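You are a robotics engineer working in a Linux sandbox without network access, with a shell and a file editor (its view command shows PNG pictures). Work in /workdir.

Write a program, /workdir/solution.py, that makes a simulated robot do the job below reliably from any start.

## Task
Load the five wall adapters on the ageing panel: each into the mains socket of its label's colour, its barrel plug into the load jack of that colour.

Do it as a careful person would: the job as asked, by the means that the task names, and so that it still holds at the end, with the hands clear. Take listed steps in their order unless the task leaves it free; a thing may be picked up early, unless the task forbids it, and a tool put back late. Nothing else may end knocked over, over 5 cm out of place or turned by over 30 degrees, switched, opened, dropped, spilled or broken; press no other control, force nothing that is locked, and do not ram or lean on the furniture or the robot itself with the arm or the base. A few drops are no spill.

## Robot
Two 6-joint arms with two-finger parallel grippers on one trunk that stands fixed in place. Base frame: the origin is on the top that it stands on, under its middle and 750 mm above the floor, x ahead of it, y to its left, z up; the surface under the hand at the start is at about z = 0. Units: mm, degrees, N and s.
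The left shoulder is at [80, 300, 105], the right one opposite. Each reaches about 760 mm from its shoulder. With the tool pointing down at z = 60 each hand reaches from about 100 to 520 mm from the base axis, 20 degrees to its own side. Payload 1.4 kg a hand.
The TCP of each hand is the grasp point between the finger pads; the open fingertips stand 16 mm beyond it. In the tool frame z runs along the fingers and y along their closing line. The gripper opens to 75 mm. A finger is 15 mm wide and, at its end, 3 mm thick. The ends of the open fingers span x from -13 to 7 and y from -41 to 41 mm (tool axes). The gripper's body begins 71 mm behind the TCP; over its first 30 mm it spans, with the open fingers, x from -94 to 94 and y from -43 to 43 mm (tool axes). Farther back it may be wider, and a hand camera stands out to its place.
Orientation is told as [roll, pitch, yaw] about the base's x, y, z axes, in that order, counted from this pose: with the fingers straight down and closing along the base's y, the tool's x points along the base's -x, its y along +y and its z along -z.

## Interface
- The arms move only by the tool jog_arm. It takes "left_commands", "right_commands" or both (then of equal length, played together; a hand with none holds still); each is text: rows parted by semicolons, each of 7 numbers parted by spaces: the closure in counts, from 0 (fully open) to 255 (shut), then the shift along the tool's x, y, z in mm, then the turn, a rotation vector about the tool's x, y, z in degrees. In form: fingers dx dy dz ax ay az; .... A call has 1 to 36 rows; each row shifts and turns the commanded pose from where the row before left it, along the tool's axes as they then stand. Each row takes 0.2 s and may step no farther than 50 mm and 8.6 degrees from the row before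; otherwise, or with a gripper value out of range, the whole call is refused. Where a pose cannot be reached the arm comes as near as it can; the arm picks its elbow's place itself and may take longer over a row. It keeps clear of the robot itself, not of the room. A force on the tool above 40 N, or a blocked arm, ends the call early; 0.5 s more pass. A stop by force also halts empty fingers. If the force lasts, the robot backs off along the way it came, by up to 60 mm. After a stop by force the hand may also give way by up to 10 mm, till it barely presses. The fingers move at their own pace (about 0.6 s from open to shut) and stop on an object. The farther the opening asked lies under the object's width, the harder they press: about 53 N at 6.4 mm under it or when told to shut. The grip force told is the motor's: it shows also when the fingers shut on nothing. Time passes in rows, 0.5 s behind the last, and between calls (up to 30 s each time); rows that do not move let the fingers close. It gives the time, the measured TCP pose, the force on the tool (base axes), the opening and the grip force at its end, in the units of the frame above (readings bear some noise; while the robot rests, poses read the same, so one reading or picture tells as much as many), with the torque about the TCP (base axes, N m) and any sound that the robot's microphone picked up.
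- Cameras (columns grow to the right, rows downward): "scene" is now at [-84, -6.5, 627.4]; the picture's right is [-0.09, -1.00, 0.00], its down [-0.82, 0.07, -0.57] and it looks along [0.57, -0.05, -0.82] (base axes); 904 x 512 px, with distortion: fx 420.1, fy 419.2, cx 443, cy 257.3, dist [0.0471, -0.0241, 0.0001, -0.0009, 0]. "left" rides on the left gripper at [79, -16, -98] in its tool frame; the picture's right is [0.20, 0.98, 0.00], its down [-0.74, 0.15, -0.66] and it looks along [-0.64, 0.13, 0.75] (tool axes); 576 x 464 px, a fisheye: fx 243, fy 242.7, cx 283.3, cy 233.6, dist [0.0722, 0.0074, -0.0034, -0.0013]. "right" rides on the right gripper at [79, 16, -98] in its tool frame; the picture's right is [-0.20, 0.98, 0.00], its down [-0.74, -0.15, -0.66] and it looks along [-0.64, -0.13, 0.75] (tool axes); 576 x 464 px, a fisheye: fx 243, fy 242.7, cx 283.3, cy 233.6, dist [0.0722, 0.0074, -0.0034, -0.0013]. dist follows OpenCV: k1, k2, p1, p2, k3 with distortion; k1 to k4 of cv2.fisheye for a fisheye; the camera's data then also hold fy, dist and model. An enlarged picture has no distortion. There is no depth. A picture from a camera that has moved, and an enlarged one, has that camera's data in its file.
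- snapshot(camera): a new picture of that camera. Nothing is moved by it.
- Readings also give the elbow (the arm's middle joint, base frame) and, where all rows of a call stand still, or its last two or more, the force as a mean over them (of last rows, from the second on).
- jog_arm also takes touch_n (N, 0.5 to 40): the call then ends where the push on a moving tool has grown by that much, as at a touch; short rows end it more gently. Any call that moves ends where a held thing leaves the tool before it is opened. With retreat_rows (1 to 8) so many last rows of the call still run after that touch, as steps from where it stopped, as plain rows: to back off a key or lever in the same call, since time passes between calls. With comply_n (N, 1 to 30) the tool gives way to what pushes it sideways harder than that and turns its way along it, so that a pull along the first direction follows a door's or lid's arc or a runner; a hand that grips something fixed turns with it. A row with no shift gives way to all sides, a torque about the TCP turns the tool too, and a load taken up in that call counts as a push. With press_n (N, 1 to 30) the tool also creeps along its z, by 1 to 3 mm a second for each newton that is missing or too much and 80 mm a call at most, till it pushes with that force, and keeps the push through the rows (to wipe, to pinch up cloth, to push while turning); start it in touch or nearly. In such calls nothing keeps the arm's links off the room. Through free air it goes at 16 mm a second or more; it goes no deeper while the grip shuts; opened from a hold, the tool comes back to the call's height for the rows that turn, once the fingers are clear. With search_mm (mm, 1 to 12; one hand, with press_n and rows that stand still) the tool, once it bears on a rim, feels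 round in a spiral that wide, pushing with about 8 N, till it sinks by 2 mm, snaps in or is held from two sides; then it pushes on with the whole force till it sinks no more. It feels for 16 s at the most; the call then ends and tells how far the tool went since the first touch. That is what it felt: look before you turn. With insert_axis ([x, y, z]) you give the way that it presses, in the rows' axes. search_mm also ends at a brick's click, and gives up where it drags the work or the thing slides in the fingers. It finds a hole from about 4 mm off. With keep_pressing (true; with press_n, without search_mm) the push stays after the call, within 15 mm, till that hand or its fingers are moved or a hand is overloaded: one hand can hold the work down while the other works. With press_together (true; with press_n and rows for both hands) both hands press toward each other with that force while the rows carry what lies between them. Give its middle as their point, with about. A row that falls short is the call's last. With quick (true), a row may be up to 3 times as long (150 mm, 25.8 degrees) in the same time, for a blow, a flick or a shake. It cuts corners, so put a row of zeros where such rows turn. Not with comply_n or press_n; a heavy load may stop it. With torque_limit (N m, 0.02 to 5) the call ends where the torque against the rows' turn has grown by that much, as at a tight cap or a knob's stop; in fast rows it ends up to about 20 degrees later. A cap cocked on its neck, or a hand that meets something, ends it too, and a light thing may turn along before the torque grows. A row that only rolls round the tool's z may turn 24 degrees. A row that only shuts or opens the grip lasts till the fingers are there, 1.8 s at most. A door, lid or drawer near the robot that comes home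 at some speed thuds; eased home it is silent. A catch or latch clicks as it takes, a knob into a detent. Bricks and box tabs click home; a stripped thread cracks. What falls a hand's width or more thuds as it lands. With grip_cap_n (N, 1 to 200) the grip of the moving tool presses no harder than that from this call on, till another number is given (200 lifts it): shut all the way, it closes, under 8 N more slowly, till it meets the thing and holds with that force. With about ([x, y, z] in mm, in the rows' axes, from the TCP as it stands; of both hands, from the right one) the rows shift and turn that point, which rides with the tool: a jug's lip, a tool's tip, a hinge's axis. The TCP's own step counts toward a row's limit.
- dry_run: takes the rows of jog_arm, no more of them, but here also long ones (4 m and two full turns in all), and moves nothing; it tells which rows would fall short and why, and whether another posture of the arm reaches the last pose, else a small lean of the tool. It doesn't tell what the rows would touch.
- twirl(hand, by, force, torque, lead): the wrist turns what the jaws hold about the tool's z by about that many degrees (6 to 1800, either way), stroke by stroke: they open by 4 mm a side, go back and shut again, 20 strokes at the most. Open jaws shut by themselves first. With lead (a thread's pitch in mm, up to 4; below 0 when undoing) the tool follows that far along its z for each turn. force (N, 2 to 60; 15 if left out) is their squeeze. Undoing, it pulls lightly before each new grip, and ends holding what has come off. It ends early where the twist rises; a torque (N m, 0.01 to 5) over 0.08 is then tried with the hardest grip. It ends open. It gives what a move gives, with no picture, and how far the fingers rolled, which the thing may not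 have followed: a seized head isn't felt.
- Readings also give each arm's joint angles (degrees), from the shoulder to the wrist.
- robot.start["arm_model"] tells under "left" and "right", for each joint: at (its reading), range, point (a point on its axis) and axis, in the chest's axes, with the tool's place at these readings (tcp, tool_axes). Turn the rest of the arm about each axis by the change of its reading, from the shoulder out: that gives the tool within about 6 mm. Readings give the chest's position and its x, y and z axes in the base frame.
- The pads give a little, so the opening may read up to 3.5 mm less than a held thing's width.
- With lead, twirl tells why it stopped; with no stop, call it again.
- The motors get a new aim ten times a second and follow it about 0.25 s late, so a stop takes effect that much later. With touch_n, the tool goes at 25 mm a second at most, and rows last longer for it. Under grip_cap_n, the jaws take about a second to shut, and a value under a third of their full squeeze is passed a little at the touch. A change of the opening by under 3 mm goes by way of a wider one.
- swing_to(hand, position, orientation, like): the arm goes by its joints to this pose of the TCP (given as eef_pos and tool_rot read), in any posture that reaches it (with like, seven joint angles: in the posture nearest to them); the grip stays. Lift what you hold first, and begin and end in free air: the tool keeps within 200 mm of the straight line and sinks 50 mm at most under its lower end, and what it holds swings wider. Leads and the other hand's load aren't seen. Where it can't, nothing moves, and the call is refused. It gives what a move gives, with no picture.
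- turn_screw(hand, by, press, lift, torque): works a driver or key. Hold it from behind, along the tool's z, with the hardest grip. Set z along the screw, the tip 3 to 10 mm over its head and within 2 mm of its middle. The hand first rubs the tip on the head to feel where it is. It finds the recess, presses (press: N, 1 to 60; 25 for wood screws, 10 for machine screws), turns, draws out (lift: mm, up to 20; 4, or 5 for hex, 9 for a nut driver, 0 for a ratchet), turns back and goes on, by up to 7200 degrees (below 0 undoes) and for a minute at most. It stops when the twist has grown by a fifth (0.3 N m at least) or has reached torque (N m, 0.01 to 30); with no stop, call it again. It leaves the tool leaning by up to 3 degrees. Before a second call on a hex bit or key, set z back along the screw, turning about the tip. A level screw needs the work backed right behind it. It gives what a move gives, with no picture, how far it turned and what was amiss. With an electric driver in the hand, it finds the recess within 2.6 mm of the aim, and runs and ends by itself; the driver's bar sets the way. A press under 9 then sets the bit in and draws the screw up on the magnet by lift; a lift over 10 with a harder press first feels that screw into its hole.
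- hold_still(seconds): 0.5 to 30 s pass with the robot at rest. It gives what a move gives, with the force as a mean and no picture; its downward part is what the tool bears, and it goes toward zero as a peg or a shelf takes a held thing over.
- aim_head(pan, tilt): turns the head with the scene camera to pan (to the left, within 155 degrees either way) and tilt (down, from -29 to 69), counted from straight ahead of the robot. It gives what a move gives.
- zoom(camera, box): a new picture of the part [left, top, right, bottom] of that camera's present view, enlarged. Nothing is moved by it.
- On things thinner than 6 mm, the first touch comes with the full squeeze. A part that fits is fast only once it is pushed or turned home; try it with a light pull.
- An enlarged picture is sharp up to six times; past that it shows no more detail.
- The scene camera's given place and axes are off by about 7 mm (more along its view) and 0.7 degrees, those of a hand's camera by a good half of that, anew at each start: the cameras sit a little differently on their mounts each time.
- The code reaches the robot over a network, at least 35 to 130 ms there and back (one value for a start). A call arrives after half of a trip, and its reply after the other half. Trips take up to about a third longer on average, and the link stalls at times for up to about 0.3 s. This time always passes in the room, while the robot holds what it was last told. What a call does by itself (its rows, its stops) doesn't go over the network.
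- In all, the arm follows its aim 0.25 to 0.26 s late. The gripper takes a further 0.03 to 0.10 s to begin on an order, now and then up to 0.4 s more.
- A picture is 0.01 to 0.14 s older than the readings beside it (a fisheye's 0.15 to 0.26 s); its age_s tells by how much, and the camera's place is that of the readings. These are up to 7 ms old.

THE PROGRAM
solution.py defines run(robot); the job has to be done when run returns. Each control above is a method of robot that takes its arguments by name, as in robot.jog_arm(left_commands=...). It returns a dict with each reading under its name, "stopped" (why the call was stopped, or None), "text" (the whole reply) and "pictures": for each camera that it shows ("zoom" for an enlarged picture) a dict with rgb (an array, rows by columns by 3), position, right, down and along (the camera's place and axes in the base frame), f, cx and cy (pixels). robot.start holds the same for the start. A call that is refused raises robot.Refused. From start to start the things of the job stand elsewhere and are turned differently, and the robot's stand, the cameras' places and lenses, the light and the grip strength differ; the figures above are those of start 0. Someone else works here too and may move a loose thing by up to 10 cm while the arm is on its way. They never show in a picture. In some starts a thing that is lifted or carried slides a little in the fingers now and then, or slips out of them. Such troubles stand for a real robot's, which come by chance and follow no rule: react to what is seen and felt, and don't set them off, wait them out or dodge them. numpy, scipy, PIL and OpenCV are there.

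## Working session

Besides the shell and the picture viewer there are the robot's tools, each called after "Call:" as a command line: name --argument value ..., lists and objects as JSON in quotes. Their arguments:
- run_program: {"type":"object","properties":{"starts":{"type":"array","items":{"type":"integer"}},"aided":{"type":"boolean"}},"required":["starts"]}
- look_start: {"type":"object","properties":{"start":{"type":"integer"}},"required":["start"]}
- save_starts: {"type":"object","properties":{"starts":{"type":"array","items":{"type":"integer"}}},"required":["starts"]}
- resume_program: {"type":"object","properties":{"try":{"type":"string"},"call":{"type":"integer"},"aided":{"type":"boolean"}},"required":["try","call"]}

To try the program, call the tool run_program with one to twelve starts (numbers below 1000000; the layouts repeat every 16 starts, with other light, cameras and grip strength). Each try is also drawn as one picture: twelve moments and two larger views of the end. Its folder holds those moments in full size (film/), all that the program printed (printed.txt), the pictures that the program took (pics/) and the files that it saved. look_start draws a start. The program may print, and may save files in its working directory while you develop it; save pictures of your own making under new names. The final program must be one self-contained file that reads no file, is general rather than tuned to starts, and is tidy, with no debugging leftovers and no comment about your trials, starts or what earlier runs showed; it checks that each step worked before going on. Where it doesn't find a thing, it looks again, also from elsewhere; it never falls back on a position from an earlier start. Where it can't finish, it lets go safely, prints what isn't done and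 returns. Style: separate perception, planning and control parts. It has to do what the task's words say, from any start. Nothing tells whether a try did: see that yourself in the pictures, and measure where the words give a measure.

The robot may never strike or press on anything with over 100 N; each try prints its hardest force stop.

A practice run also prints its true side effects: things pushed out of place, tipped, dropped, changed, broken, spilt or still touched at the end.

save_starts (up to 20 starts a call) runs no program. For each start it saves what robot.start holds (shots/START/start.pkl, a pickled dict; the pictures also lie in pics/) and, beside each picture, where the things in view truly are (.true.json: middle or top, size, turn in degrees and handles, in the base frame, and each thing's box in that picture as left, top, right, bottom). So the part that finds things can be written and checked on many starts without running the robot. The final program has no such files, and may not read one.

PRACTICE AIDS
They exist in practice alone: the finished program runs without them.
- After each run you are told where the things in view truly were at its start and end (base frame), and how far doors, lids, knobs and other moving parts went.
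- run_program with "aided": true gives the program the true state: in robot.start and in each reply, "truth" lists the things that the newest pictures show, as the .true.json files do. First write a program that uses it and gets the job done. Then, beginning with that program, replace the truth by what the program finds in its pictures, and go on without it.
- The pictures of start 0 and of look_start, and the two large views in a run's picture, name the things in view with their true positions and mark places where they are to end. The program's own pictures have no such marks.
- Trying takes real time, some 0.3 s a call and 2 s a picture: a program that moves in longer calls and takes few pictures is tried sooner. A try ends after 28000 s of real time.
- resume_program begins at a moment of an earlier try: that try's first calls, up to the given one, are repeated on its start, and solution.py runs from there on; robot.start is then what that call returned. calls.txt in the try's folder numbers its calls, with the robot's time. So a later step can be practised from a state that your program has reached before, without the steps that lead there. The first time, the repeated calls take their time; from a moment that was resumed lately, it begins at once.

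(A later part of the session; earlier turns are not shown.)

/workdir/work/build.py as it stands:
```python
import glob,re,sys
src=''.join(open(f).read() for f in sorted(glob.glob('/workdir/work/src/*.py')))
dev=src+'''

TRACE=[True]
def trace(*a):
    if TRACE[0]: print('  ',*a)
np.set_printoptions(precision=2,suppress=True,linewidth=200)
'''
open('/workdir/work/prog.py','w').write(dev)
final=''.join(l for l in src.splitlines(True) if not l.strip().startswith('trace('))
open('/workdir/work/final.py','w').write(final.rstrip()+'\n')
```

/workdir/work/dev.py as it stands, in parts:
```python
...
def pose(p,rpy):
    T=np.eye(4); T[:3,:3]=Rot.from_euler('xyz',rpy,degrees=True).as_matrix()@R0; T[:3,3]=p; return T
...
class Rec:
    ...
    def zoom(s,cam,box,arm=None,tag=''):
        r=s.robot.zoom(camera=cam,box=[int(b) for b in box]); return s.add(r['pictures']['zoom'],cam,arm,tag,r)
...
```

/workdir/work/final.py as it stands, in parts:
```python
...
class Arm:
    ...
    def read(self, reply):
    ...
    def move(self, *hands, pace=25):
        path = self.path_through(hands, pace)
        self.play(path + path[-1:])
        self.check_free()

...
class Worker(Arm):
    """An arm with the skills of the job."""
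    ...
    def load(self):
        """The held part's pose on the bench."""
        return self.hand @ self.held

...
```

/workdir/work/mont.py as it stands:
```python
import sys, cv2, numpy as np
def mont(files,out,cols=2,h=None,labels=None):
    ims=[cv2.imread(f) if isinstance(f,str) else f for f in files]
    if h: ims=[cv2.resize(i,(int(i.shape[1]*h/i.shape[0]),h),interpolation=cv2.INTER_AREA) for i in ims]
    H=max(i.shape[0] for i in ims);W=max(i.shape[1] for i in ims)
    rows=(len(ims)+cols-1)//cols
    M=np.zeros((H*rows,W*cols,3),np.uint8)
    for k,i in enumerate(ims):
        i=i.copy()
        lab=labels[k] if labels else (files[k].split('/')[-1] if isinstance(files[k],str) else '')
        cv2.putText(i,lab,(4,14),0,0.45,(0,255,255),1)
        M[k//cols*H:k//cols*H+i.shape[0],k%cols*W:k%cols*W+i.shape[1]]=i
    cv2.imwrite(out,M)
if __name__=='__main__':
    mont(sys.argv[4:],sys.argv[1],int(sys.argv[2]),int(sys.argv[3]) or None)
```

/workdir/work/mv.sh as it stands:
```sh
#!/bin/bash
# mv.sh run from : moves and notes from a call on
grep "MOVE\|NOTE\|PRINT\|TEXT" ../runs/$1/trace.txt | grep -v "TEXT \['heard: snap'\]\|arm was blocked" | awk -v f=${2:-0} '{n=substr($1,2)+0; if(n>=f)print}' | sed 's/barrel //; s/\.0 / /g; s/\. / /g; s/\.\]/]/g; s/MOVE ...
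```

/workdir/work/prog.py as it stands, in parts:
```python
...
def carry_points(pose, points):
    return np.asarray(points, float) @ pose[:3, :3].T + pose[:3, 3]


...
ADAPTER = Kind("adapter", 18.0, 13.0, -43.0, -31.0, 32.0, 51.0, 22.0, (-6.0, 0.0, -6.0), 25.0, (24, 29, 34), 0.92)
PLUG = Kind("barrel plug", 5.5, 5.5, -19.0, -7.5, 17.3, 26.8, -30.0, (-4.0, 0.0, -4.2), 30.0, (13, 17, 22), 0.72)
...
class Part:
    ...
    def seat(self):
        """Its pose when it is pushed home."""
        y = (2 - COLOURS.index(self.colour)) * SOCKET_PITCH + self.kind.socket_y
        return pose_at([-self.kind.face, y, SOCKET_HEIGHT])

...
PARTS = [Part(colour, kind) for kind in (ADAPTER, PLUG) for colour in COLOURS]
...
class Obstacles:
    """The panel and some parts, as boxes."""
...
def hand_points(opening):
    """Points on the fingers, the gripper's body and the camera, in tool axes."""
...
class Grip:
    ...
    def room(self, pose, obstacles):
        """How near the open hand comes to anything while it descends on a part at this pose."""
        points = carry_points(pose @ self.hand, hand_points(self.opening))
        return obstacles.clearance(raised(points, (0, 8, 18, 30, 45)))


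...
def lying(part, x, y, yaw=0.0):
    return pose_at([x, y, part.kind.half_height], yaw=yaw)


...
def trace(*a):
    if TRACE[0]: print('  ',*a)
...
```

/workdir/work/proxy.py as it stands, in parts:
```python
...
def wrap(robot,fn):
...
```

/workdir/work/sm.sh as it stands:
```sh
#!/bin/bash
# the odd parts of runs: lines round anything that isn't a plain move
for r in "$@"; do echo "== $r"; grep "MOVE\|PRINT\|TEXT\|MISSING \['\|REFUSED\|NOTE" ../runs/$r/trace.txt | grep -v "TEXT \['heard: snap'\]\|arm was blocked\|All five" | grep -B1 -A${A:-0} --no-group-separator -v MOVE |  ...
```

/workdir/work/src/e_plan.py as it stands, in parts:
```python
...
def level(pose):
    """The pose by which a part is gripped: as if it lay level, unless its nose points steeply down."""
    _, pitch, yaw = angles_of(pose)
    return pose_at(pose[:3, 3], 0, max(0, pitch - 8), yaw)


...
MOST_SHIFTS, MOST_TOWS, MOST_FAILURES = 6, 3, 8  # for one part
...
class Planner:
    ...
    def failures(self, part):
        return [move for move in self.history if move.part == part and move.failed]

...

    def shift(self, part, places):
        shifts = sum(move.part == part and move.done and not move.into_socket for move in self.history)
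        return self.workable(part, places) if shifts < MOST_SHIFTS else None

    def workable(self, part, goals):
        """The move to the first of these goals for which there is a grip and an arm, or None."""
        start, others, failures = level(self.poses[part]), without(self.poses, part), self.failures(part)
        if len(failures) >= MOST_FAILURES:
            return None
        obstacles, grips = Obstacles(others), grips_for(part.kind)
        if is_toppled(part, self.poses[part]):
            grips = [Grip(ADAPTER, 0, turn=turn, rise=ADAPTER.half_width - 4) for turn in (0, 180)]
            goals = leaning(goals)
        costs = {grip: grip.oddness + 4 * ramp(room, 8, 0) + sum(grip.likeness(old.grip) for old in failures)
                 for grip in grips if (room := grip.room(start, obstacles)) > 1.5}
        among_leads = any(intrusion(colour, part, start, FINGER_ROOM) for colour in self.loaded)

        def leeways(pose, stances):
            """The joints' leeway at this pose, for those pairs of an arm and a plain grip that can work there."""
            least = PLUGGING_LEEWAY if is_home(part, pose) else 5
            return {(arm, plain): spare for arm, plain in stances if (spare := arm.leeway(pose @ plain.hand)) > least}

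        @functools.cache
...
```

```bash
cd /workdir/work; ./mv.sh 045_start2014; python3 - <<'E'
import glob,re,numpy as np
for f in sorted(glob.glob('../runs/03*/trace.txt')):
    ms=[re.match(r'\[(\d+)\] MOVE (\w+ [a-z ]+) (\w+) \[(.*?)\] (\S+) -> \[(.*?)\] (\S+) grip (\S+) (\S+) \S+ (\S+)',l) for l in open(f) if 'MOVE' in l]
    ms=[m for m in ms if m]
    for a,b in zip(ms,ms[1:]):
        if float(a[9])<-40:
            v=lambda s:np.array(s.split(),float)
            print(f[8:20],a[9],a[10],v(a[4]),a[5],'goal',v(a[6]),'then',b[2]==a[2],v(b[4])-v(a[6]),b[5])
E
```

```text
[40] green plug right [-92 -158] 142 -> [-160 -30] -80 grip 30 0 8 180 0 
[69] green plug left [-159 -32] -110 -> [-17 -30] 0 grip 30 0 8 0 0 *
[79]  green plug doesn't show where it lay.
[86] green plug left [-149 -35] -118 -> [-17 -30] 0 grip 25 -3 8 0 0 *
[129] blue adapter right [-138 -324] 4 -> [-32 -92] 0 grip 25 0 8 0 0 
[176] blue plug right [-144 -329] -84 -> [-17 -144] 0 grip 30 0 8 0 0 
[218] PRINT All five adapters and their plugs are home.
031_start70/ -110 0 [-125. -132.] -46.0 goal [-79. -22.] then True [ -46. -110.] -46.0
031_start70/ -110 0 [-125. -132.] -46.0 goal [-79. -22.] then True [ -46. -110.] -46.0
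031_start70/ -110 0 [-125. -132.] -46.0 goal [-79. -22.] then False [-55.  60.] 44.0
036_start214 -50 180 [-183. -194.] -114.0 goal [-153. -128.] then True [-17. -10.] -64.0
036_start219 -70 180 [-158. -233.] -112.0 goal [-141. -144.] then True [-6. -8.] -62.0
036_start238 -50 180 [ -93. -183.] -54.0 goal [-135.    2.] then True [  8. -13.] 42.0
037_start310 -50 180 [-176. -204.] -108.0 goal [-151. -125.] then True [-22. -81.] 76.0
037_start310 -90 0 [-173. -206.] 76.0 goal [-109.  -96.] then True [ -68. -120.] 62.0
037_start310 -90 0 [-177. -216.] 62.0 goal [-103. -102.] then True [ -74. -114.] 62.0
037_start315 -70 180 [-156. -237.] -110.0 goal [-140. -142.] then True [ -8. -12.] -64.0
037_start326 -50 180 [-176. -205.] -110.0 goal [-151. -126.] then True [-22. -20.] -56.0
037_start331 -80 180 [-158. -238.] -110.0 goal [-134. -151.] then True [ -8. -17.] -64.0
038_start406 -50 180 [-176. -204.] -110.0 goal [-151. -126.] then True [-23. -81.] 77.0
038_start406 -90 0 [-174. -207.] 77.0 goal [-110.  -96.] then True [ -65. -114.] -98.0
038_start406 -50 180 [-175. -210.] -98.0 goal [-147. -121.] then True [-26. -86.] 77.0
038_start406 -90 0 [-173. -207.] 77.0 goal [-110.  -96.] then True [ -64. -111.] -102.0
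038_start411 -70 180 [-161. -232.] -112.0 goal [-141. -144.] then True [-4. -8.] -66.0
039_start502 -50 180 [-188. -186.] -130.0 goal [-159. -137.] then True [-15.   6.] -108.0
039_start507 -70 180 [-158. -233.] -112.0 goal [-141. -144.] then True [-4. -8.] -60.0
039_start510 -50 180 [ -92. -182.] -50.0 goal [-135.    2.] then True [11. 20.] 76.0
```

```bash
cd /workdir/work; python3 - <<'E'
import pickle,glob,json,cv2
from mont import mont
L=pickle.load(open('../runs/045_start2014/log.pkl','rb'))
for t in L[-2][2]['truth']:
    if t['name'].startswith(('green-ring','blue-ring')): print(t)
fs=[f for f in sorted(glob.glob('../runs/045_start2014/pics/*zoom.png')) if cv2.imread(f).shape[1]==904]
mid=fs[-3*6:][1::3]
print([f[-12:] for f in mid])
mont([cv2.imread(f)[0:330,330:860] for f in mid[:4]],'m0.png',2,330)
E
```

```text
{'name': 'green-ring barrel plug', 'centre': [412.0, 20.0, 42.0], 'size': [11.0, 11.0, 45.0], 'yaw': 92.0, 'tilt': 89, 'foot_top_z': [35.0, 50.0]}
{'name': 'blue-ring barrel plug', 'centre': [412.0, -94.0, 42.0], 'size': [11.0, 11.0, 45.0], 'yaw': -90.0, 'tilt': 90, 'foot_top_z': [37.0, 48.0]}
['698_zoom.png', '729_zoom.png', '746_zoom.png', '791_zoom.png', '839_zoom.png', '884_zoom.png']
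```

View /workdir/work/m0.png

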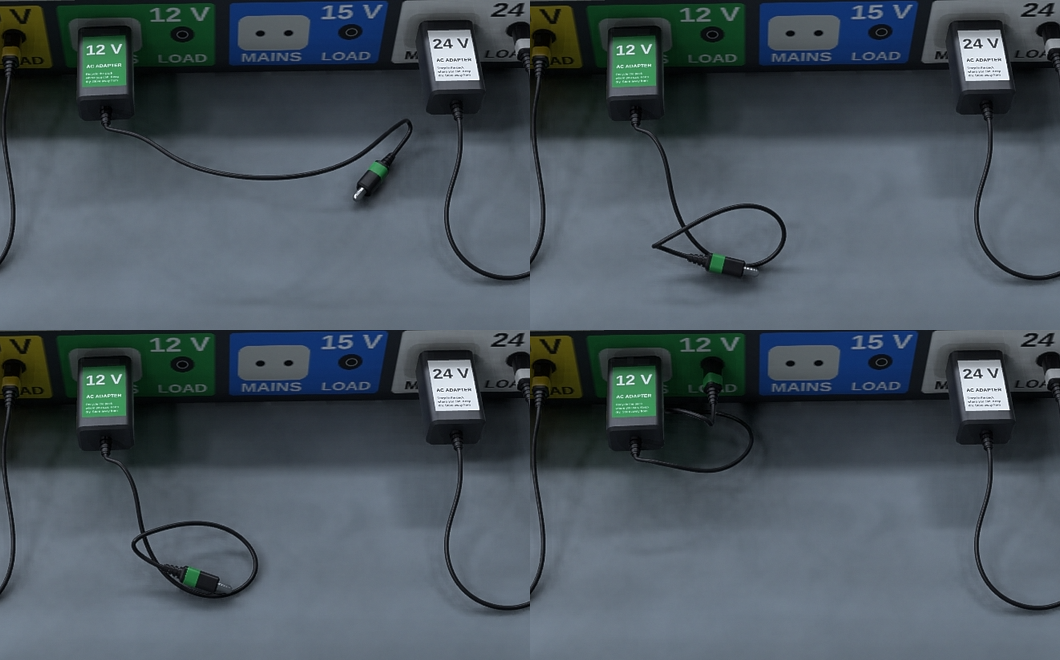

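```bash
cd /workdir/work; cp src_v8/e_plan.py src/e_plan.py; python3 build.py; diff final_v8.py final.py; cat > cling_solution.py <<'E'
import sys; sys.path.insert(0,'/workdir/work')
import proxy,prog
def run(robot):
    tow=prog.Worker.tow; lg=prog.Worker.let_go; cling=[False]; first=[True]
    def tow2(s,*a):
        cling[0]=first[0]; first[0]=False
        return tow(s,*a)
    def lg2(s,o):
        if cling[0]: cling[0]=False; prog.trace('NOTE CLING'); return lg(s,0)
        return lg(s,o)
    prog.Worker.tow=tow2; prog.Worker.let_go=lg2
    proxy.wrap(robot,prog.run)
E
cp cling_solution.py ../solution.py
```

```text
1462a1463
> WIPES = (15, -15, 25)  # strokes over the bench that rid a fingertip of a lead that clings to it
1586,1588c1587,1589
<     def tow(self, move, pose):
<         """Pinches a plug's lead against the bench and draws the plug along by it."""
<         pinch = lying(move.part, *pose[:2, 3], angles_of(pose)[2]) @ move.grip.hand
---
>     def tow(self, move, pose, others):
>         """Pinches a plug's lead against the bench, draws the plug along by it, and sees that it stays there."""
>         pinch, end = lying(move.part, *pose[:2, 3], angles_of(pose)[2]) @ move.grip.hand, move.goal @ move.grip.hand
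1592c1593,1604
<         self.move(shifted(self.hand, 4 * Z), shifted(move.goal @ move.grip.hand, 4 * Z), pace=8)
---
>         self.move(shifted(self.hand, 4 * Z), shifted(end, 4 * Z), pace=8)
>         for stroke in WIPES:
>             self.let_go(move.grip.opening)
>             self.move(shifted(move.goal @ move.grip.plain.hand, LOOKOUT * Z))
>             self.look()
>             pose = self.find(move.part, others, move.goal[:2, 3], 55, move.goal)
>             if pose is not None and norm(pose[:3, 3] - move.goal[:3, 3]) < 60:
>                 return
>             self.move(shifted(end, 6 * Z))
>             for way in (0, stroke, 0):
>                 self.settle(end @ pose_at(way * X), force=-5 * Z)
>         raise Setback(f"the {move.part} doesn't lie where it was drawn to")
1837c1849
<             arm.tow(move, self.poses[part])
---
>             arm.tow(move, self.poses[part], others)
```

Call:
run_program --starts '[2006,2011,2014]' --aided true

```text
start 2006: the program ran to its end; ended at 1151 s after 1092 calls; force stops 0; side effects: none; picture: runs/046_start2006/film.png
truly, at the start (base frame, mm): red-label adapter lead middle [250.0, 37.0, 4.0]; red-label wall adapter middle [336.0, 88.0, 13.0], turned -79.0 degrees; red-ring barrel plug middle [357.0, 33.0, 6.0], turned -79.0 degrees; yellow-label adapter lead middle [276.0, 249.0, 4.0]; yellow-label wall adapter middle [364.0, 295.0, 13.0], turned -82.0 degrees; yellow-ring barrel plug middle [382.0, 239.0, 6.0], turned -82.0 degrees; green-label adapter lead middle [213.0, -197.0, 4.0]; green-label wall adapter middle [306.0, -159.0, 13.0], turned -88.0 degrees; green-ring barrel plug middle [318.0, -217.0, 6.0], turned -88.0 degrees; blue-label adapter lead middle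 [247.0, -262.0, 4.0]; blue-label wall adapter middle [345.0, -284.0, 13.0], turned -122.0 degrees; blue-ring barrel plug middle [323.0, -338.0, 6.0], turned -122.0 degrees; white-label adapter lead middle [212.0, -52.0, 4.0]; white-label wall adapter middle [312.0, -41.0, 13.0], turned -104.0 degrees; white-ring barrel plug middle [308.0, -100.0, 6.0], turned -104.0 degrees; green terminal block middle [339.0, 443.0, 19.0], turned 0.0 degrees
truly, at the end (base frame, mm): red-label adapter lead middle [309.0, 169.0, 21.0]; red-label wall adapter middle [398.0, 200.0, 42.0], turned -90.0 degrees; red-ring barrel plug middle [412.0, 148.0, 42.0], turned -90.0 degrees; yellow-label adapter lead middle [308.0, 58.0, 22.0]; yellow-label wall adapter middle [397.0, 86.0, 42.0], turned -90.0 degrees; yellow-ring barrel plug middle [412.0, 34.0, 42.0], turned -90.0 degrees; green-label adapter lead middle [324.0, -90.0, 21.0]; green-label wall adapter middle [397.0, -28.0, 42.0], turned -90.0 degrees; green-ring barrel plug middle [412.0, -80.0, 42.0], turned -90.0 degrees; blue-label adapter lead middle [315.0, -132.0, 15.0]; blue-label wall adapter middle [397.0, -141.0, 42.0], turned -92.0 degrees; blue-ring barrel plug middle [309.0, -198.0, 6.0], turned 130.0 degrees; white-label adapter lead middle [308.0, -278.0, 21.0]; white-label wall adapter middle [397.0, -256.0, 42.0], turned -90.0 degrees; white-ring barrel plug middle [412.0, -308.0, 42.0], turned -90.0 degrees; green terminal block middle [339.0, 443.0, 19.0], turned 0.0 degrees
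Not plugged in: blue barrel plug.
real 1509s cpu 133s calls 1093

start 2011: the program ran to its end; ended at 914 s after 807 calls; force stops 0; side effects: none; picture: runs/046_start2011/film.png
truly, at the start (base frame, mm): red-label adapter lead middle [201.0, 189.0, 4.0]; red-label wall adapter middle [301.0, 196.0, 13.0], turned -106.0 degrees; red-ring barrel plug middle [295.0, 137.0, 6.0], turned -106.0 degrees; yellow-label adapter lead middle [234.0, 238.0, 4.0]; yellow-label wall adapter middle [298.0, 316.0, 13.0], turned -59.0 degrees; yellow-ring barrel plug middle [336.0, 272.0, 6.0], turned -59.0 degrees; green-label adapter lead middle [232.0, -137.0, 4.0]; green-label wall adapter middle [300.0, -63.0, 13.0], turned -63.0 degrees; green-ring barrel plug middle [336.0, -110.0, 6.0], turned -63.0 degrees; blue-label adapter lead middle [246.0, -190.0, 4.0]; blue-label wall adapter middle [346.0, -186.0, 13.0], turned -107.0 degrees; blue-ring barrel plug middle [339.0, -245.0, 6.0], turned -107.0 degrees; white-label adapter lead middle [238.0, 55.0, 4.0]; white-label wall adapter middle [335.0, 79.0, 13.0], turned -96.0 degrees; white-ring barrel plug middle [340.0, 20.0, 6.0], turned -96.0 degrees; burn-in chart middle [629.0, 241.0, 94.0], turned -94.0 degrees
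truly, at the end (base frame, mm): red-label adapter lead middle [338.0, 232.0, 35.0]; red-label wall adapter middle [397.0, 300.0, 42.0], turned -90.0 degrees; red-ring barrel plug middle [412.0, 248.0, 42.0], turned -90.0 degrees; yellow-label adapter lead middle [331.0, 192.0, 35.0]; yellow-label wall adapter middle [398.0, 186.0, 42.0], turned -90.0 degrees; yellow-ring barrel plug middle [412.0, 134.0, 42.0], turned 100.0 degrees; green-label adapter lead middle [327.0, 6.0, 21.0]; green-label wall adapter middle [398.0, 72.0, 42.0], turned -90.0 degrees; green-ring barrel plug middle [412.0, 20.0, 42.0], turned -90.0 degrees; blue-label adapter lead middle [329.0, -50.0, 21.0]; blue-label wall adapter middle [397.0, -42.0, 42.0], turned -90.0 degrees; blue-ring barrel plug middle [412.0, -94.0, 42.0], turned -168.0 degrees; white-label adapter lead middle [311.0, -171.0, 20.0]; white-label wall adapter middle [397.0, -156.0, 42.0], turned -90.0 degrees; white-ring barrel plug middle [412.0, -208.0, 42.0], turned -90.0 degrees; green terminal block middle [339.0, 543.0, 19.0], turned 0.0 degrees
All five adapters and their plugs are home.
real 1226s cpu 86s calls 808

start 2014: the program ran to its end; ended at 855 s after 732 calls; force stops 0; side effects: none; picture: runs/046_start2014/film.png
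truly, at the start (base frame, mm): red-label adapter lead middle [195.0, 126.0, 4.0]; red-label wall adapter middle [274.0, 187.0, 13.0], turned -72.0 degrees; red-ring barrel plug middle [302.0, 135.0, 6.0], turned -72.0 degrees; yellow-label adapter lead middle [256.0, 327.0, 4.0]; yellow-label wall adapter middle [334.0, 389.0, 13.0], turned -71.0 degrees; yellow-ring barrel plug middle [362.0, 337.0, 6.0], turned -71.0 degrees; green-label adapter lead middle [234.0, -105.0, 4.0]; green-label wall adapter middle [330.0, -80.0, 13.0], turned -94.0 degrees; green-ring barrel plug middle [336.0, -139.0, 6.0], turned -94.0 degrees; blue-label adapter lead middle [261.0, -255.0, 4.0]; blue-label wall adapter middle [354.0, -218.0, 13.0], turned -88.0 degrees; blue-ring barrel plug middle [366.0, -276.0, 6.0], turned -88.0 degrees; white-label adapter lead middle [225.0, -27.0, 4.0]; white-label wall adapter middle [298.0, 41.0, 13.0], turned -66.0 degrees; white-ring barrel plug middle [331.0, -8.0, 6.0], turned -66.0 degrees; burn-in chart middle [622.0, 224.0, 94.0], turned -93.0 degrees
truly, at the end (base frame, mm): red-label adapter lead middle [309.0, 269.0, 21.0]; red-label wall adapter middle [397.0, 300.0, 42.0], turned -90.0 degrees; red-ring barrel plug middle [412.0, 248.0, 42.0], turned -90.0 degrees; yellow-label adapter lead middle [308.0, 157.0, 21.0]; yellow-label wall adapter middle [397.0, 186.0, 42.0], turned -90.0 degrees; yellow-ring barrel plug middle [412.0, 134.0, 42.0], turned -90.0 degrees; green-label adapter lead middle [310.0, 49.0, 20.0]; green-label wall adapter middle [397.0, 72.0, 42.0], turned -90.0 degrees; green-ring barrel plug middle [412.0, 20.0, 42.0], turned -90.0 degrees; blue-label adapter lead middle [310.0, -79.0, 21.0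]; blue-label wall adapter middle [397.0, -42.0, 42.0], turned -90.0 degrees; blue-ring barrel plug middle [412.0, -94.0, 42.0], turned -90.0 degrees; white-label adapter lead middle [309.0, -187.0, 21.0]; white-label wall adapter middle [397.0, -156.0, 42.0], turned -90.0 degrees; white-ring barrel plug middle [412.0, -208.0, 42.0], turned -90.0 degrees; green terminal block middle [339.0, 543.0, 19.0], turned 0.0 degrees
All five adapters and their plugs are home.
real 1101s cpu 87s calls 733
```

```bash
cd /workdir/work; A=1 N=16 ./sm.sh 046_start2006 046_start2011 046_start2014
```

```text
== 046_start2006
[665] blue plug right [-179 -200] -114 -> [-153 -128] -57 grip 0 -50 22 180 0 
[672] pinch 0.3 [-159.91 -152.72 16.14]
[673] towed 0.3 [-179.18 -87.39 21.48]
[673] CLING
[678] lies [23.4 -2 35.64 41.32 69.37 -26.29]
[704] blue plug right [-114 -144] -150 -> [-100 -140] -35 grip -10 8 8 180 0 *
[726]  fingers don't get round the blue plug.
[752] blue plug right [-114 -144] -150 -> [-100 -140] -35 grip -10 0 4 180 0 *
[771]  fingers don't get round the blue plug.
[797] blue plug right [-114 -145] -150 -> [-100 -140] -35 grip -10 8 8 180 0 *
[819]  fingers don't get round the blue plug.
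[844] blue plug right [-113 -144] -150 -> [-100 -140] -35 grip -10 0 4 180 0 *
[875]  fingers don't get round the blue plug.
[900] blue plug right [-113 -145] -150 -> [-100 -140] -35 grip -10 -3 4 180 0 *
[922]  fingers don't get round the blue plug.
[947] blue plug right [-113 -145] -150 -> [-100 -140] -35 grip -10 8 8 180 0 *
== 046_start2011
[697] blue plug right [-158 -234] -112 -> [-141 -144] -56 grip 0 -70 22 180 0 
[704] pinch 0.2 [-136.35 -163.34 16.5 ]
[705] towed 0.1 [-178.62 -87.07 20.81]
[705] CLING
[710] lies None
[710] wipe
[720] lies [7.14 7.81 0.17 -0.77 2.91 -18.7 ]
[727] blue plug left [-131 -146] -82 -> [-120 -144] -20 grip 30 0 8 0 0 *
== 046_start2014
[553] green plug right [-91 -182] -52 -> [-135 2] -26 grip 0 -50 22 180 0 
[560] pinch 0 [-123.14 -145.45 16.08]
[561] towed 0 [-175.57 20.73 24.37]
[561] CLING
[567] lies None
[567] wipe
[578] lies [1.85 -0.71 -0.91 2.67 -2.02 6.87]
[585] green plug left [-135 -1] -20 -> [-17 -30] 0 grip 30 0 8 0 0 *
```

```bash
cd /workdir/work; awk '{n=substr($1,2)+0; if(n>=679&&n<=775)print}' ../runs/046_start2006/trace.txt | grep -v " sag \| look \|MISSING \[\]" | cut -c1-110 | head -36; N=12 ./mv.sh 046_start2006 950; python3 - <<'E'
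import pickle,glob,cv2
from mont import mont
R='../runs/046_start2006/'
L=pickle.load(open(R+'log.pkl','rb'))
fs=sorted(glob.glob(R+'pics/*.png'),key=lambda f:int(f.split('/')[-1].split('_')[0]))
fs=[f for f in fs if not f.split('/')[-1].startswith('000')]
calls=[i for i,l in enumerate(L) if i and l[2]['pictures']]
print(len(fs),len(calls))
m=dict(zip(calls,fs))
sc=[c for c in calls if 679<c<704 and L[c][1].get('camera')=='scene']
h=[c for c in calls if 704<c<727 and L[c][0]=='snapshot']
g=lambda f:(255*(cv2.imread(f)/255.)**.7).astype('uint8')
mont([g(m[sc[1]])[0:330,470:904],g(m[h[0]]),g(m[h[-1]]),g(m[h[-1]+1])],'m0.png',4,330)
E
```

```text
[683] detect 7 [-113.5 -144.2 -150. ] 0.83
[704] MOVE blue barrel plug right [-114. -144.] -150.0 -> [-100. -140.] -35.0 grip -10.0 8.0 8.0 180.0 0.0 *
[706] fix 189 0.41
[707] detect 7 [-112.36 -145.88 -148. ] 0.87
[708] measure lying 6 0.88 [-112.05 -144.3 3.99] [3.11 -1.16 -144.55] [-1.1 -1.17 -1.51 3.15 -1.06 3.48]
[713] fix 150 0.34
[714] measure lying 1 0.75 [-111.92 -144.78 3.5 ] [1.76 -3.11 -144.52] [0.3 -0.65 -0.03 -1.27 -2.06 0.07]
[714] miss [-2.45 0.96 2.17 0.3 0.46 0.05]
[716] fix 143 0.32
[717] measure lying 1 0.8 [-111.86 -144.51 3.27] [2.06 -2.65 -144.58] [-0.35 0.95 -0.56 0.27 0.52 -0.06]
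[717] miss [-3.38 -0.13 9.85 -0.01 1.2 0.05]
[719] fix 147 0.33
[720] measure lying 1 0.75 [-111.88 -144.52 3.4 ] [2.31 -2.64 -144.73] [-0.46 -0.47 -0.18 0.28 0.02 -0.1 ]
[720] miss [-3.54 -0.37 8.28 -0.25 1.28 0.11]
[722] fix 138 0.32
[723] measure lying 1 0.74 [-111.85 -144.7 3.31] [2.74 -2.59 -144.76] [0.25 -0.14 -0.61 0.43 0.01 -0.11]
[723] miss [-3.6 -0.57 7.59 -0.03 1.32 -0.04]
[725] fix 139 0.32
[726] measure lying 1 0.79 [-111.58 -144.79 3.06] [2.05 -2.43 -144.85] [-0.4 -0.06 -0.37 -0.64 0.21 0.02]
[726] miss [-3.45 -0.89 7.08 -0.28 1.26 -0. ]
[726] exc 
[726] PRINT Setback: the fingers don't get round the blue barrel plug.
[731] detect 7 [-113.5 -144.2 -150. ] 0.83
[752] MOVE blue barrel plug right [-114. -144.] -150.0 -> [-100. -140.] -35.0 grip -10.0 0.0 4.0 180.0 0.0 *
[754] fix 186 0.4
[755] detect 7 [-112.32 -146.4 -146. ] 0.91
[756] measure lying 6 0.87 [-112.07 -144.77 4.19] [2.9 -1.62 -144.82] [-1.12 -1.21 -1.31 2.92 -1.59 1.22]
[761] fix 149 0.35
[762] measure lying 1 0.78 [-111.96 -145.08 3.81] [1.17 -2. -144.44] [0.24 -0.4 -0.07 -1.75 -0.44 0.36]
[762] miss [-1.86 2.99 -0.34 0.83 -0.05 -0.4 ]
[764] fix 144 0.33
[765] measure lying 1 0.79 [-112. -144.96 3.46] [0.57 -2.07 -144.49] [-0.15 -0.35 -0.25 -0.58 -0.03 0. ]
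[765] miss [-1.87 3.39 -0.05 0.78 0.41 -0.1 ]
[767] fix 144 0.33
[768] measure lying 1 0.78 [-111.91 -144.97 3.46] [0.67 -1.85 -144.63] [-0.1 -0.23 -0.12 0. 0.22 -0.08]
[768] miss [-1.79 3.23 -0.12 0.78 0.41 0.16]
[969]  fingers don't get round the blue plug.
[994] blue plug right [-112 -146] -148 -> [-100 -140] -35 grip -10 -3 4 180 0 *
[1016]  fingers don't get round the blue plug.
[1041] blue plug right [-112 -146] -148 -> [-100 -140] -35 grip -10 0 8 180 0 *
[1060]  fingers don't get round the blue plug.
[1065] search blue plug [-112 -146 ]
[1071] found (([-111, -145, 5]), ([0, -1, -146 ]))
[1075] search blue plug [-112 -146 ]
[1081] found (([-111 , -146, 4 ]), ([0, -1, -146]))
[1085] search blue plug [-112 -146 ]
[1091] found (([-111, -145, 5]), ([0, -1, -146]))
[1092] PRINT Not plugged in: blue plug.
495 495
```

View /workdir/work/m0.png

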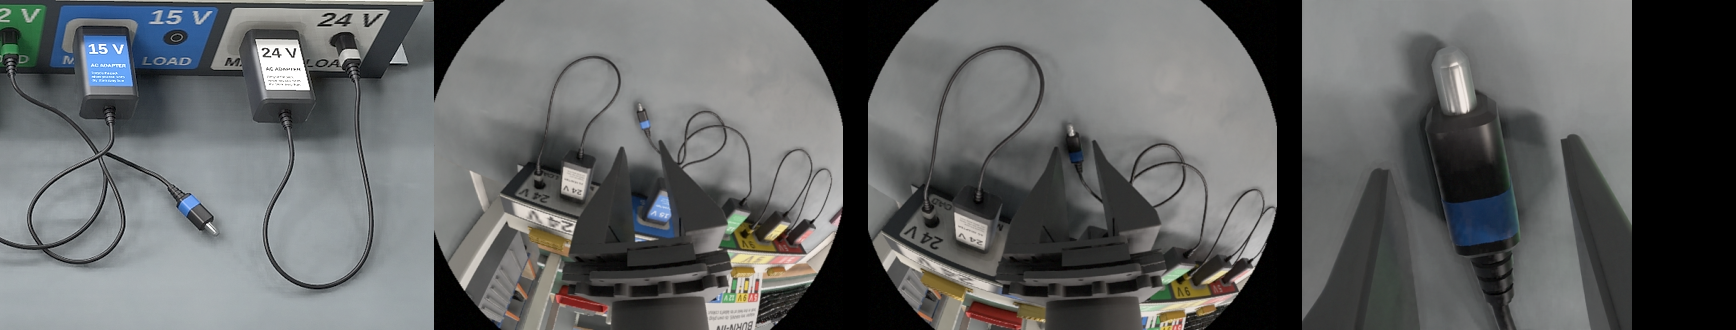

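```bash
cd /workdir/work; python3 - <<'E'
import pickle,re
R='../runs/046_start2006/'
L=pickle.load(open(R+'log.pkl','rb'))
for i in (712,715,718,724,760,766):
    r=L[i][2]; print(i,r['right_eef_pos'],r['right_tool_rot'],r['right_joint angles'],r['right_ft_force'])
last=None
for l in open(R+'trace.txt'):
    n=int(l[1:l.index(']')])
    if n in(712,715,718,724,760,766) and 'sag' in l: print(l.strip())
    if 'miss' in l: last=l.strip()
    if n>700 and 'PRINT Setback' in l: print(last)
E
grep -n "FINGER_CORNER =\|^PLUG = \|^ADAPTER = " -A2 prog.py | cut -c1-150; sed -n '/^def pose_near/,/^def pose_in_f/p' prog.py | head -3
```

```text
712 [309.2, -193.2, 29.4] [0.1, 8.2, 36.9] [25.9, 20.4, 0.0, 104.6, 63.0, 91.5, -10.9] [0.0, -0.2, 0.6]
715 [310.1, -192.5, 22.8] [0.4, 7.4, 36.9] [25.7, 20.5, 0.0, 105.8, 61.0, 91.0, -11.1] [-1.0, -0.1, 5.0]
718 [310.2, -191.6, 21.0] [0.6, 7.3, 36.9] [25.7, 20.7, 0.0, 106.0, 60.5, 90.9, -11.1] [0.8, 0.3, 7.4]
724 [309.8, -191.0, 18.8] [0.6, 7.3, 36.7] [25.8, 20.9, 0.0, 106.3, 60.1, 90.8, -10.8] [0.4, -0.4, 12.7]
760 [316.3, -190.7, 27.1] [-0.4, 8.7, 36.4] [25.9, 22.5, 0.0, 102.3, 63.6, 91.9, -10.4] [0.2, 0.1, 1.5]
766 [316.2, -190.4, 27.0] [-0.3, 8.2, 36.9] [25.9, 22.1, 0.0, 102.8, 63.1, 91.8, -10.9] [0.3, -1.1, 1.2]
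[715] sag [-0.18 -0.37 -1.02 0.98 -0.11 -0.1 ]
[718] sag [-0.16 -0.97 -1.52 1.41 -0.37 -0.13]
[724] sag [-0.1 -2.17 -2.18 1.91 -0.8 -0.06]
[726] miss [-3.45 -0.89 7.08 -0.28 1.26 -0. ]
[766] sag [-0.22 -0.03 -0.68 -0.05 0.66 0.05]
[771] miss [-1.65 2.87 -0.03 0.64 0.42 -0.06]
[819] miss [0.69 -3.25 5.75 -0.67 0.3 0.33]
[875] miss [-1.73 0.76 8.26 -0.11 1.14 -0.28]
[922] miss [-1.01 -0.34 8.69 -0.55 0.9 -0.11]
[969] miss [-4.05 0.18 6.65 0.15 1.52 0.05]
[1016] miss [-1. 0.27 9.01 0.12 0.9 0.19]
[1060] miss [-1.54 4.24 0. 0.88 0.34 0.13]
109:ADAPTER = Kind("adapter", 18.0, 13.0, -43.0, -31.0, 32.0, 51.0, 22.0, (-6.0, 0.0, -6.0), 25.0, (24, 29, 34), 0.92)
110:PLUG = Kind("barrel plug", 5.5, 5.5, -19.0, -7.5, 17.3, 26.8, -30.0, (-4.0, 0.0, -4.2), 30.0, (13, 17, 22), 0.72)
111-
112-
--
414:FINGER_CORNER = np.array([6.5, 0.0, 15.5])  # the fingertips' corner on the camera's side, in tool axes
415-
416-
def pose_near(picture, part, guess):
    """The pose of a loose part that was last measured at the guess; None if it doesn't show there."""
    eye = (inv(guess) @ picture.pose)[:3, 3]
```

```bash
cd /workdir/work; python3 - <<'E'
from prog import *
plug=Part('blue',PLUG); pose=lying(plug,-112,-144.5,-144.5)
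seated={p:p.seat for p in PARTS if p!=plug}
for tilt in (-10,0,10,20,30):
    print(tilt,[[round(float(Grip(PLUG,tilt,s,g,180).room(pose,Obstacles(o))),1) for o in ({Part('blue',ADAPTER):Part('blue',ADAPTER).seat},seated)] for s,g in ((8,8),(0,8),(0,4),(-3,4))])
g=Grip(PLUG,-10,8,8,180); pts=carry_points(pose@g.hand,hand_points(g.opening)); a=Part('blue',ADAPTER).seat[:3,3]
tail=a+[-58,0,0]; print(tail, pts[np.argsort(norm(pts-tail,axis=1))[:3]])
E
grep -h "MOVE" ../runs/03[6-9]*/trace.txt ../runs/04[56]*/trace.txt | grep plug | sed 's/.*grip //' | awk '{print $1,$4}' | sort | uniq -c | sort -rn | tr '\n' ';'; echo; grep -c "get round" ../runs/03[6-9]*/trace.txt | grep -v ":0" | sed 's/..\/runs\///; s/.trace.txt//' | tr '\n' ' '
```

```text
-10 [[8.0, 8.0], [3.0, 3.0], [5.5, 5.5], [3.8, 3.8]]
0 [[16.0, 16.0], [9.8, 9.8], [10.8, 10.8], [10.5, 10.5]]
10 [[22.8, 22.8], [16.5, 16.5], [16.9, 16.9], [15.9, 15.9]]
20 [[29.3, 23.1], [22.7, 22.7], [23.6, 23.6], [21.8, 21.8]]
30 [[35.4, 24.0], [29.0, 24.3], [29.9, 26.7], [28.2, 25.8]]
[-90. -92.  42.] [[ -98.88 -102.41   48.49]
 [ -99.74 -104.48   43.75]
 [ -98.01 -100.34   53.23]]
    304 30.0 0.0;     16 0 180;     12 25.0 0.0;      9 -10.0 180.0;      7 10.0 0.0;      6 20.0 0.0;      5 35.0 0.0;      5 0 0;      1 30.0 180.0;      1 25.0 180.0;      1 0.0 180.0;
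039_start499:2 
```

```bash
cd /workdir/work; python3 - <<'E'
s=open('src/e_plan.py').read()
old=s[s.index('    def shift(self, part, places):'):s.index('        start, others, failures = level(')]
new='''    def shift(self, part, places):
        """A move to one of these places, or None. A stance of the hand that has failed twice comes last."""
        if sum(move.part == part and move.done and not move.into_socket for move in self.history) >= MOST_SHIFTS:
            return None
        failed = [move.grip.plain for move in self.failures(part) if not move.into_socket]
        shunned = {plain for plain in failed if failed.count(plain) > 1}
        places, again = itertools.tee(places)
        return (shunned and self.workable(part, places, shunned)) or self.workable(part, again)

    def workable(self, part, goals, shunned=()):
        """The move to the first of these goals for which there is a grip and an arm, or None."""
'''
s=s.replace(old,new)
old='''                 for grip in grips if (room := grip.room(start, obstacles)) > 1.5}'''
assert old in s
s=s.replace(old,'''                 for grip in grips if grip.plain not in shunned and (room := grip.room(start, obstacles)) > 1.5}''')
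open('src/e_plan.py','w').write(s)
s=open('src/g_skills.py').read()
old='''            if pose is not None and norm(pose[:3, 3] - move.goal[:3, 3]) < 60:'''
assert old in s
s=s.replace(old,'''            if pose is not None and np.all(abs(pose[:3, 3] - move.goal[:3, 3]) < (55, 55, 12)):''')
open('src/g_skills.py','w').write(s)
E
python3 build.py; cp dev_solution.py ../solution.py
```

```text
(no output)
```

Call:
resume_program --try "046_start2006" --call 683 --aided true

```text
start 2006: the program ran to its end; ended at 1052 s after 247 calls; force stops 0; side effects: none; picture: runs/047_start2006/film.png
truly, at the start (base frame, mm): red-label adapter lead middle [250.0, 37.0, 4.0]; red-label wall adapter middle [336.0, 88.0, 13.0], turned -79.0 degrees; red-ring barrel plug middle [357.0, 33.0, 6.0], turned -79.0 degrees; yellow-label adapter lead middle [276.0, 249.0, 4.0]; yellow-label wall adapter middle [364.0, 295.0, 13.0], turned -82.0 degrees; yellow-ring barrel plug middle [382.0, 239.0, 6.0], turned -82.0 degrees; green-label adapter lead middle [213.0, -197.0, 4.0]; green-label wall adapter middle [306.0, -159.0, 13.0], turned -88.0 degrees; green-ring barrel plug middle [318.0, -217.0, 6.0], turned -88.0 degrees; blue-label adapter lead middle [247.0, -262.0, 4.0]; blue-label wall adapter middle [345.0, -284.0, 13.0], turned -122.0 degrees; blue-ring barrel plug middle [323.0, -338.0, 6.0], turned -122.0 degrees; white-label adapter lead middle [212.0, -52.0, 4.0]; white-label wall adapter middle [312.0, -41.0, 13.0], turned -104.0 degrees; white-ring barrel plug middle [308.0, -100.0, 6.0], turned -104.0 degrees; green terminal block middle [339.0, 443.0, 19.0], turned 0.0 degrees
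truly, at the end (base frame, mm): red-label adapter lead middle [309.0, 169.0, 21.0]; red-label wall adapter middle [398.0, 200.0, 42.0], turned -90.0 degrees; red-ring barrel plug middle [412.0, 148.0, 42.0], turned -90.0 degrees; yellow-label adapter lead middle [308.0, 58.0, 22.0]; yellow-label wall adapter middle [397.0, 86.0, 42.0], turned -90.0 degrees; yellow-ring barrel plug middle [412.0, 34.0, 42.0], turned -90.0 degrees; green-label adapter lead middle [326.0, -92.0, 21.0]; green-label wall adapter middle [397.0, -28.0, 42.0], turned -90.0 degrees; green-ring barrel plug middle [412.0, -80.0, 42.0], turned -90.0 degrees; blue-label adapter lead middle [325.0, -146.0, 25.0]; blue-label wall adapter middle [397.0, -142.0, 41.0], turned -90.0 degrees; blue-ring barrel plug middle [412.0, -194.0, 42.0], turned 167.0 degrees; white-label adapter lead middle [308.0, -278.0, 21.0]; white-label wall adapter middle [397.0, -256.0, 42.0], turned -90.0 degrees; white-ring barrel plug middle [412.0, -308.0, 42.0], turned -90.0 degrees; green terminal block middle [339.0, 443.0, 19.0], turned 0.0 degrees
All five adapters and their plugs are home.
real 297s cpu 32s calls 245
```

```bash
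cd /workdir/work; ./mv.sh 047_start2006
```

```text
[58] blue plug right [-114 -144] -150 -> [-100 -140] -35 grip -10 8 8 180 0 *
[80]  fingers don't get round the blue plug.
[106] blue plug right [-114 -144] -150 -> [-100 -140] -35 grip -10 0 4 180 0 *
[128]  fingers don't get round the blue plug.
[160] blue plug right [-114 -145] -150 -> [-130 -140] -35 grip 0 -3 8 180 0 *
[194] blue plug right [-123 -148] -80 -> [-17 -144] 0 grip 25 -3 8 0 0 *
[244] PRINT All five adapters and their plugs are home.
```

```bash
cd /workdir/work; cp -r src src_v9; python3 build.py; cp final.py ../solution.py; cp final.py final_v9.py; cd ..; python3 -m py_compile solution.py && md5sum solution.py; wc -l solution.py; grep -n -i "trace\|truth\|open(\|pickle\|/workdir" solution.py; awk 'length>120' solution.py | wc -l; ls runs | grep -c "start30[0-9][0-9]$"
```

```text
2a599122477da5dfe81d82472ed9bfae  solution.py
1901 solution.py
0
0
```

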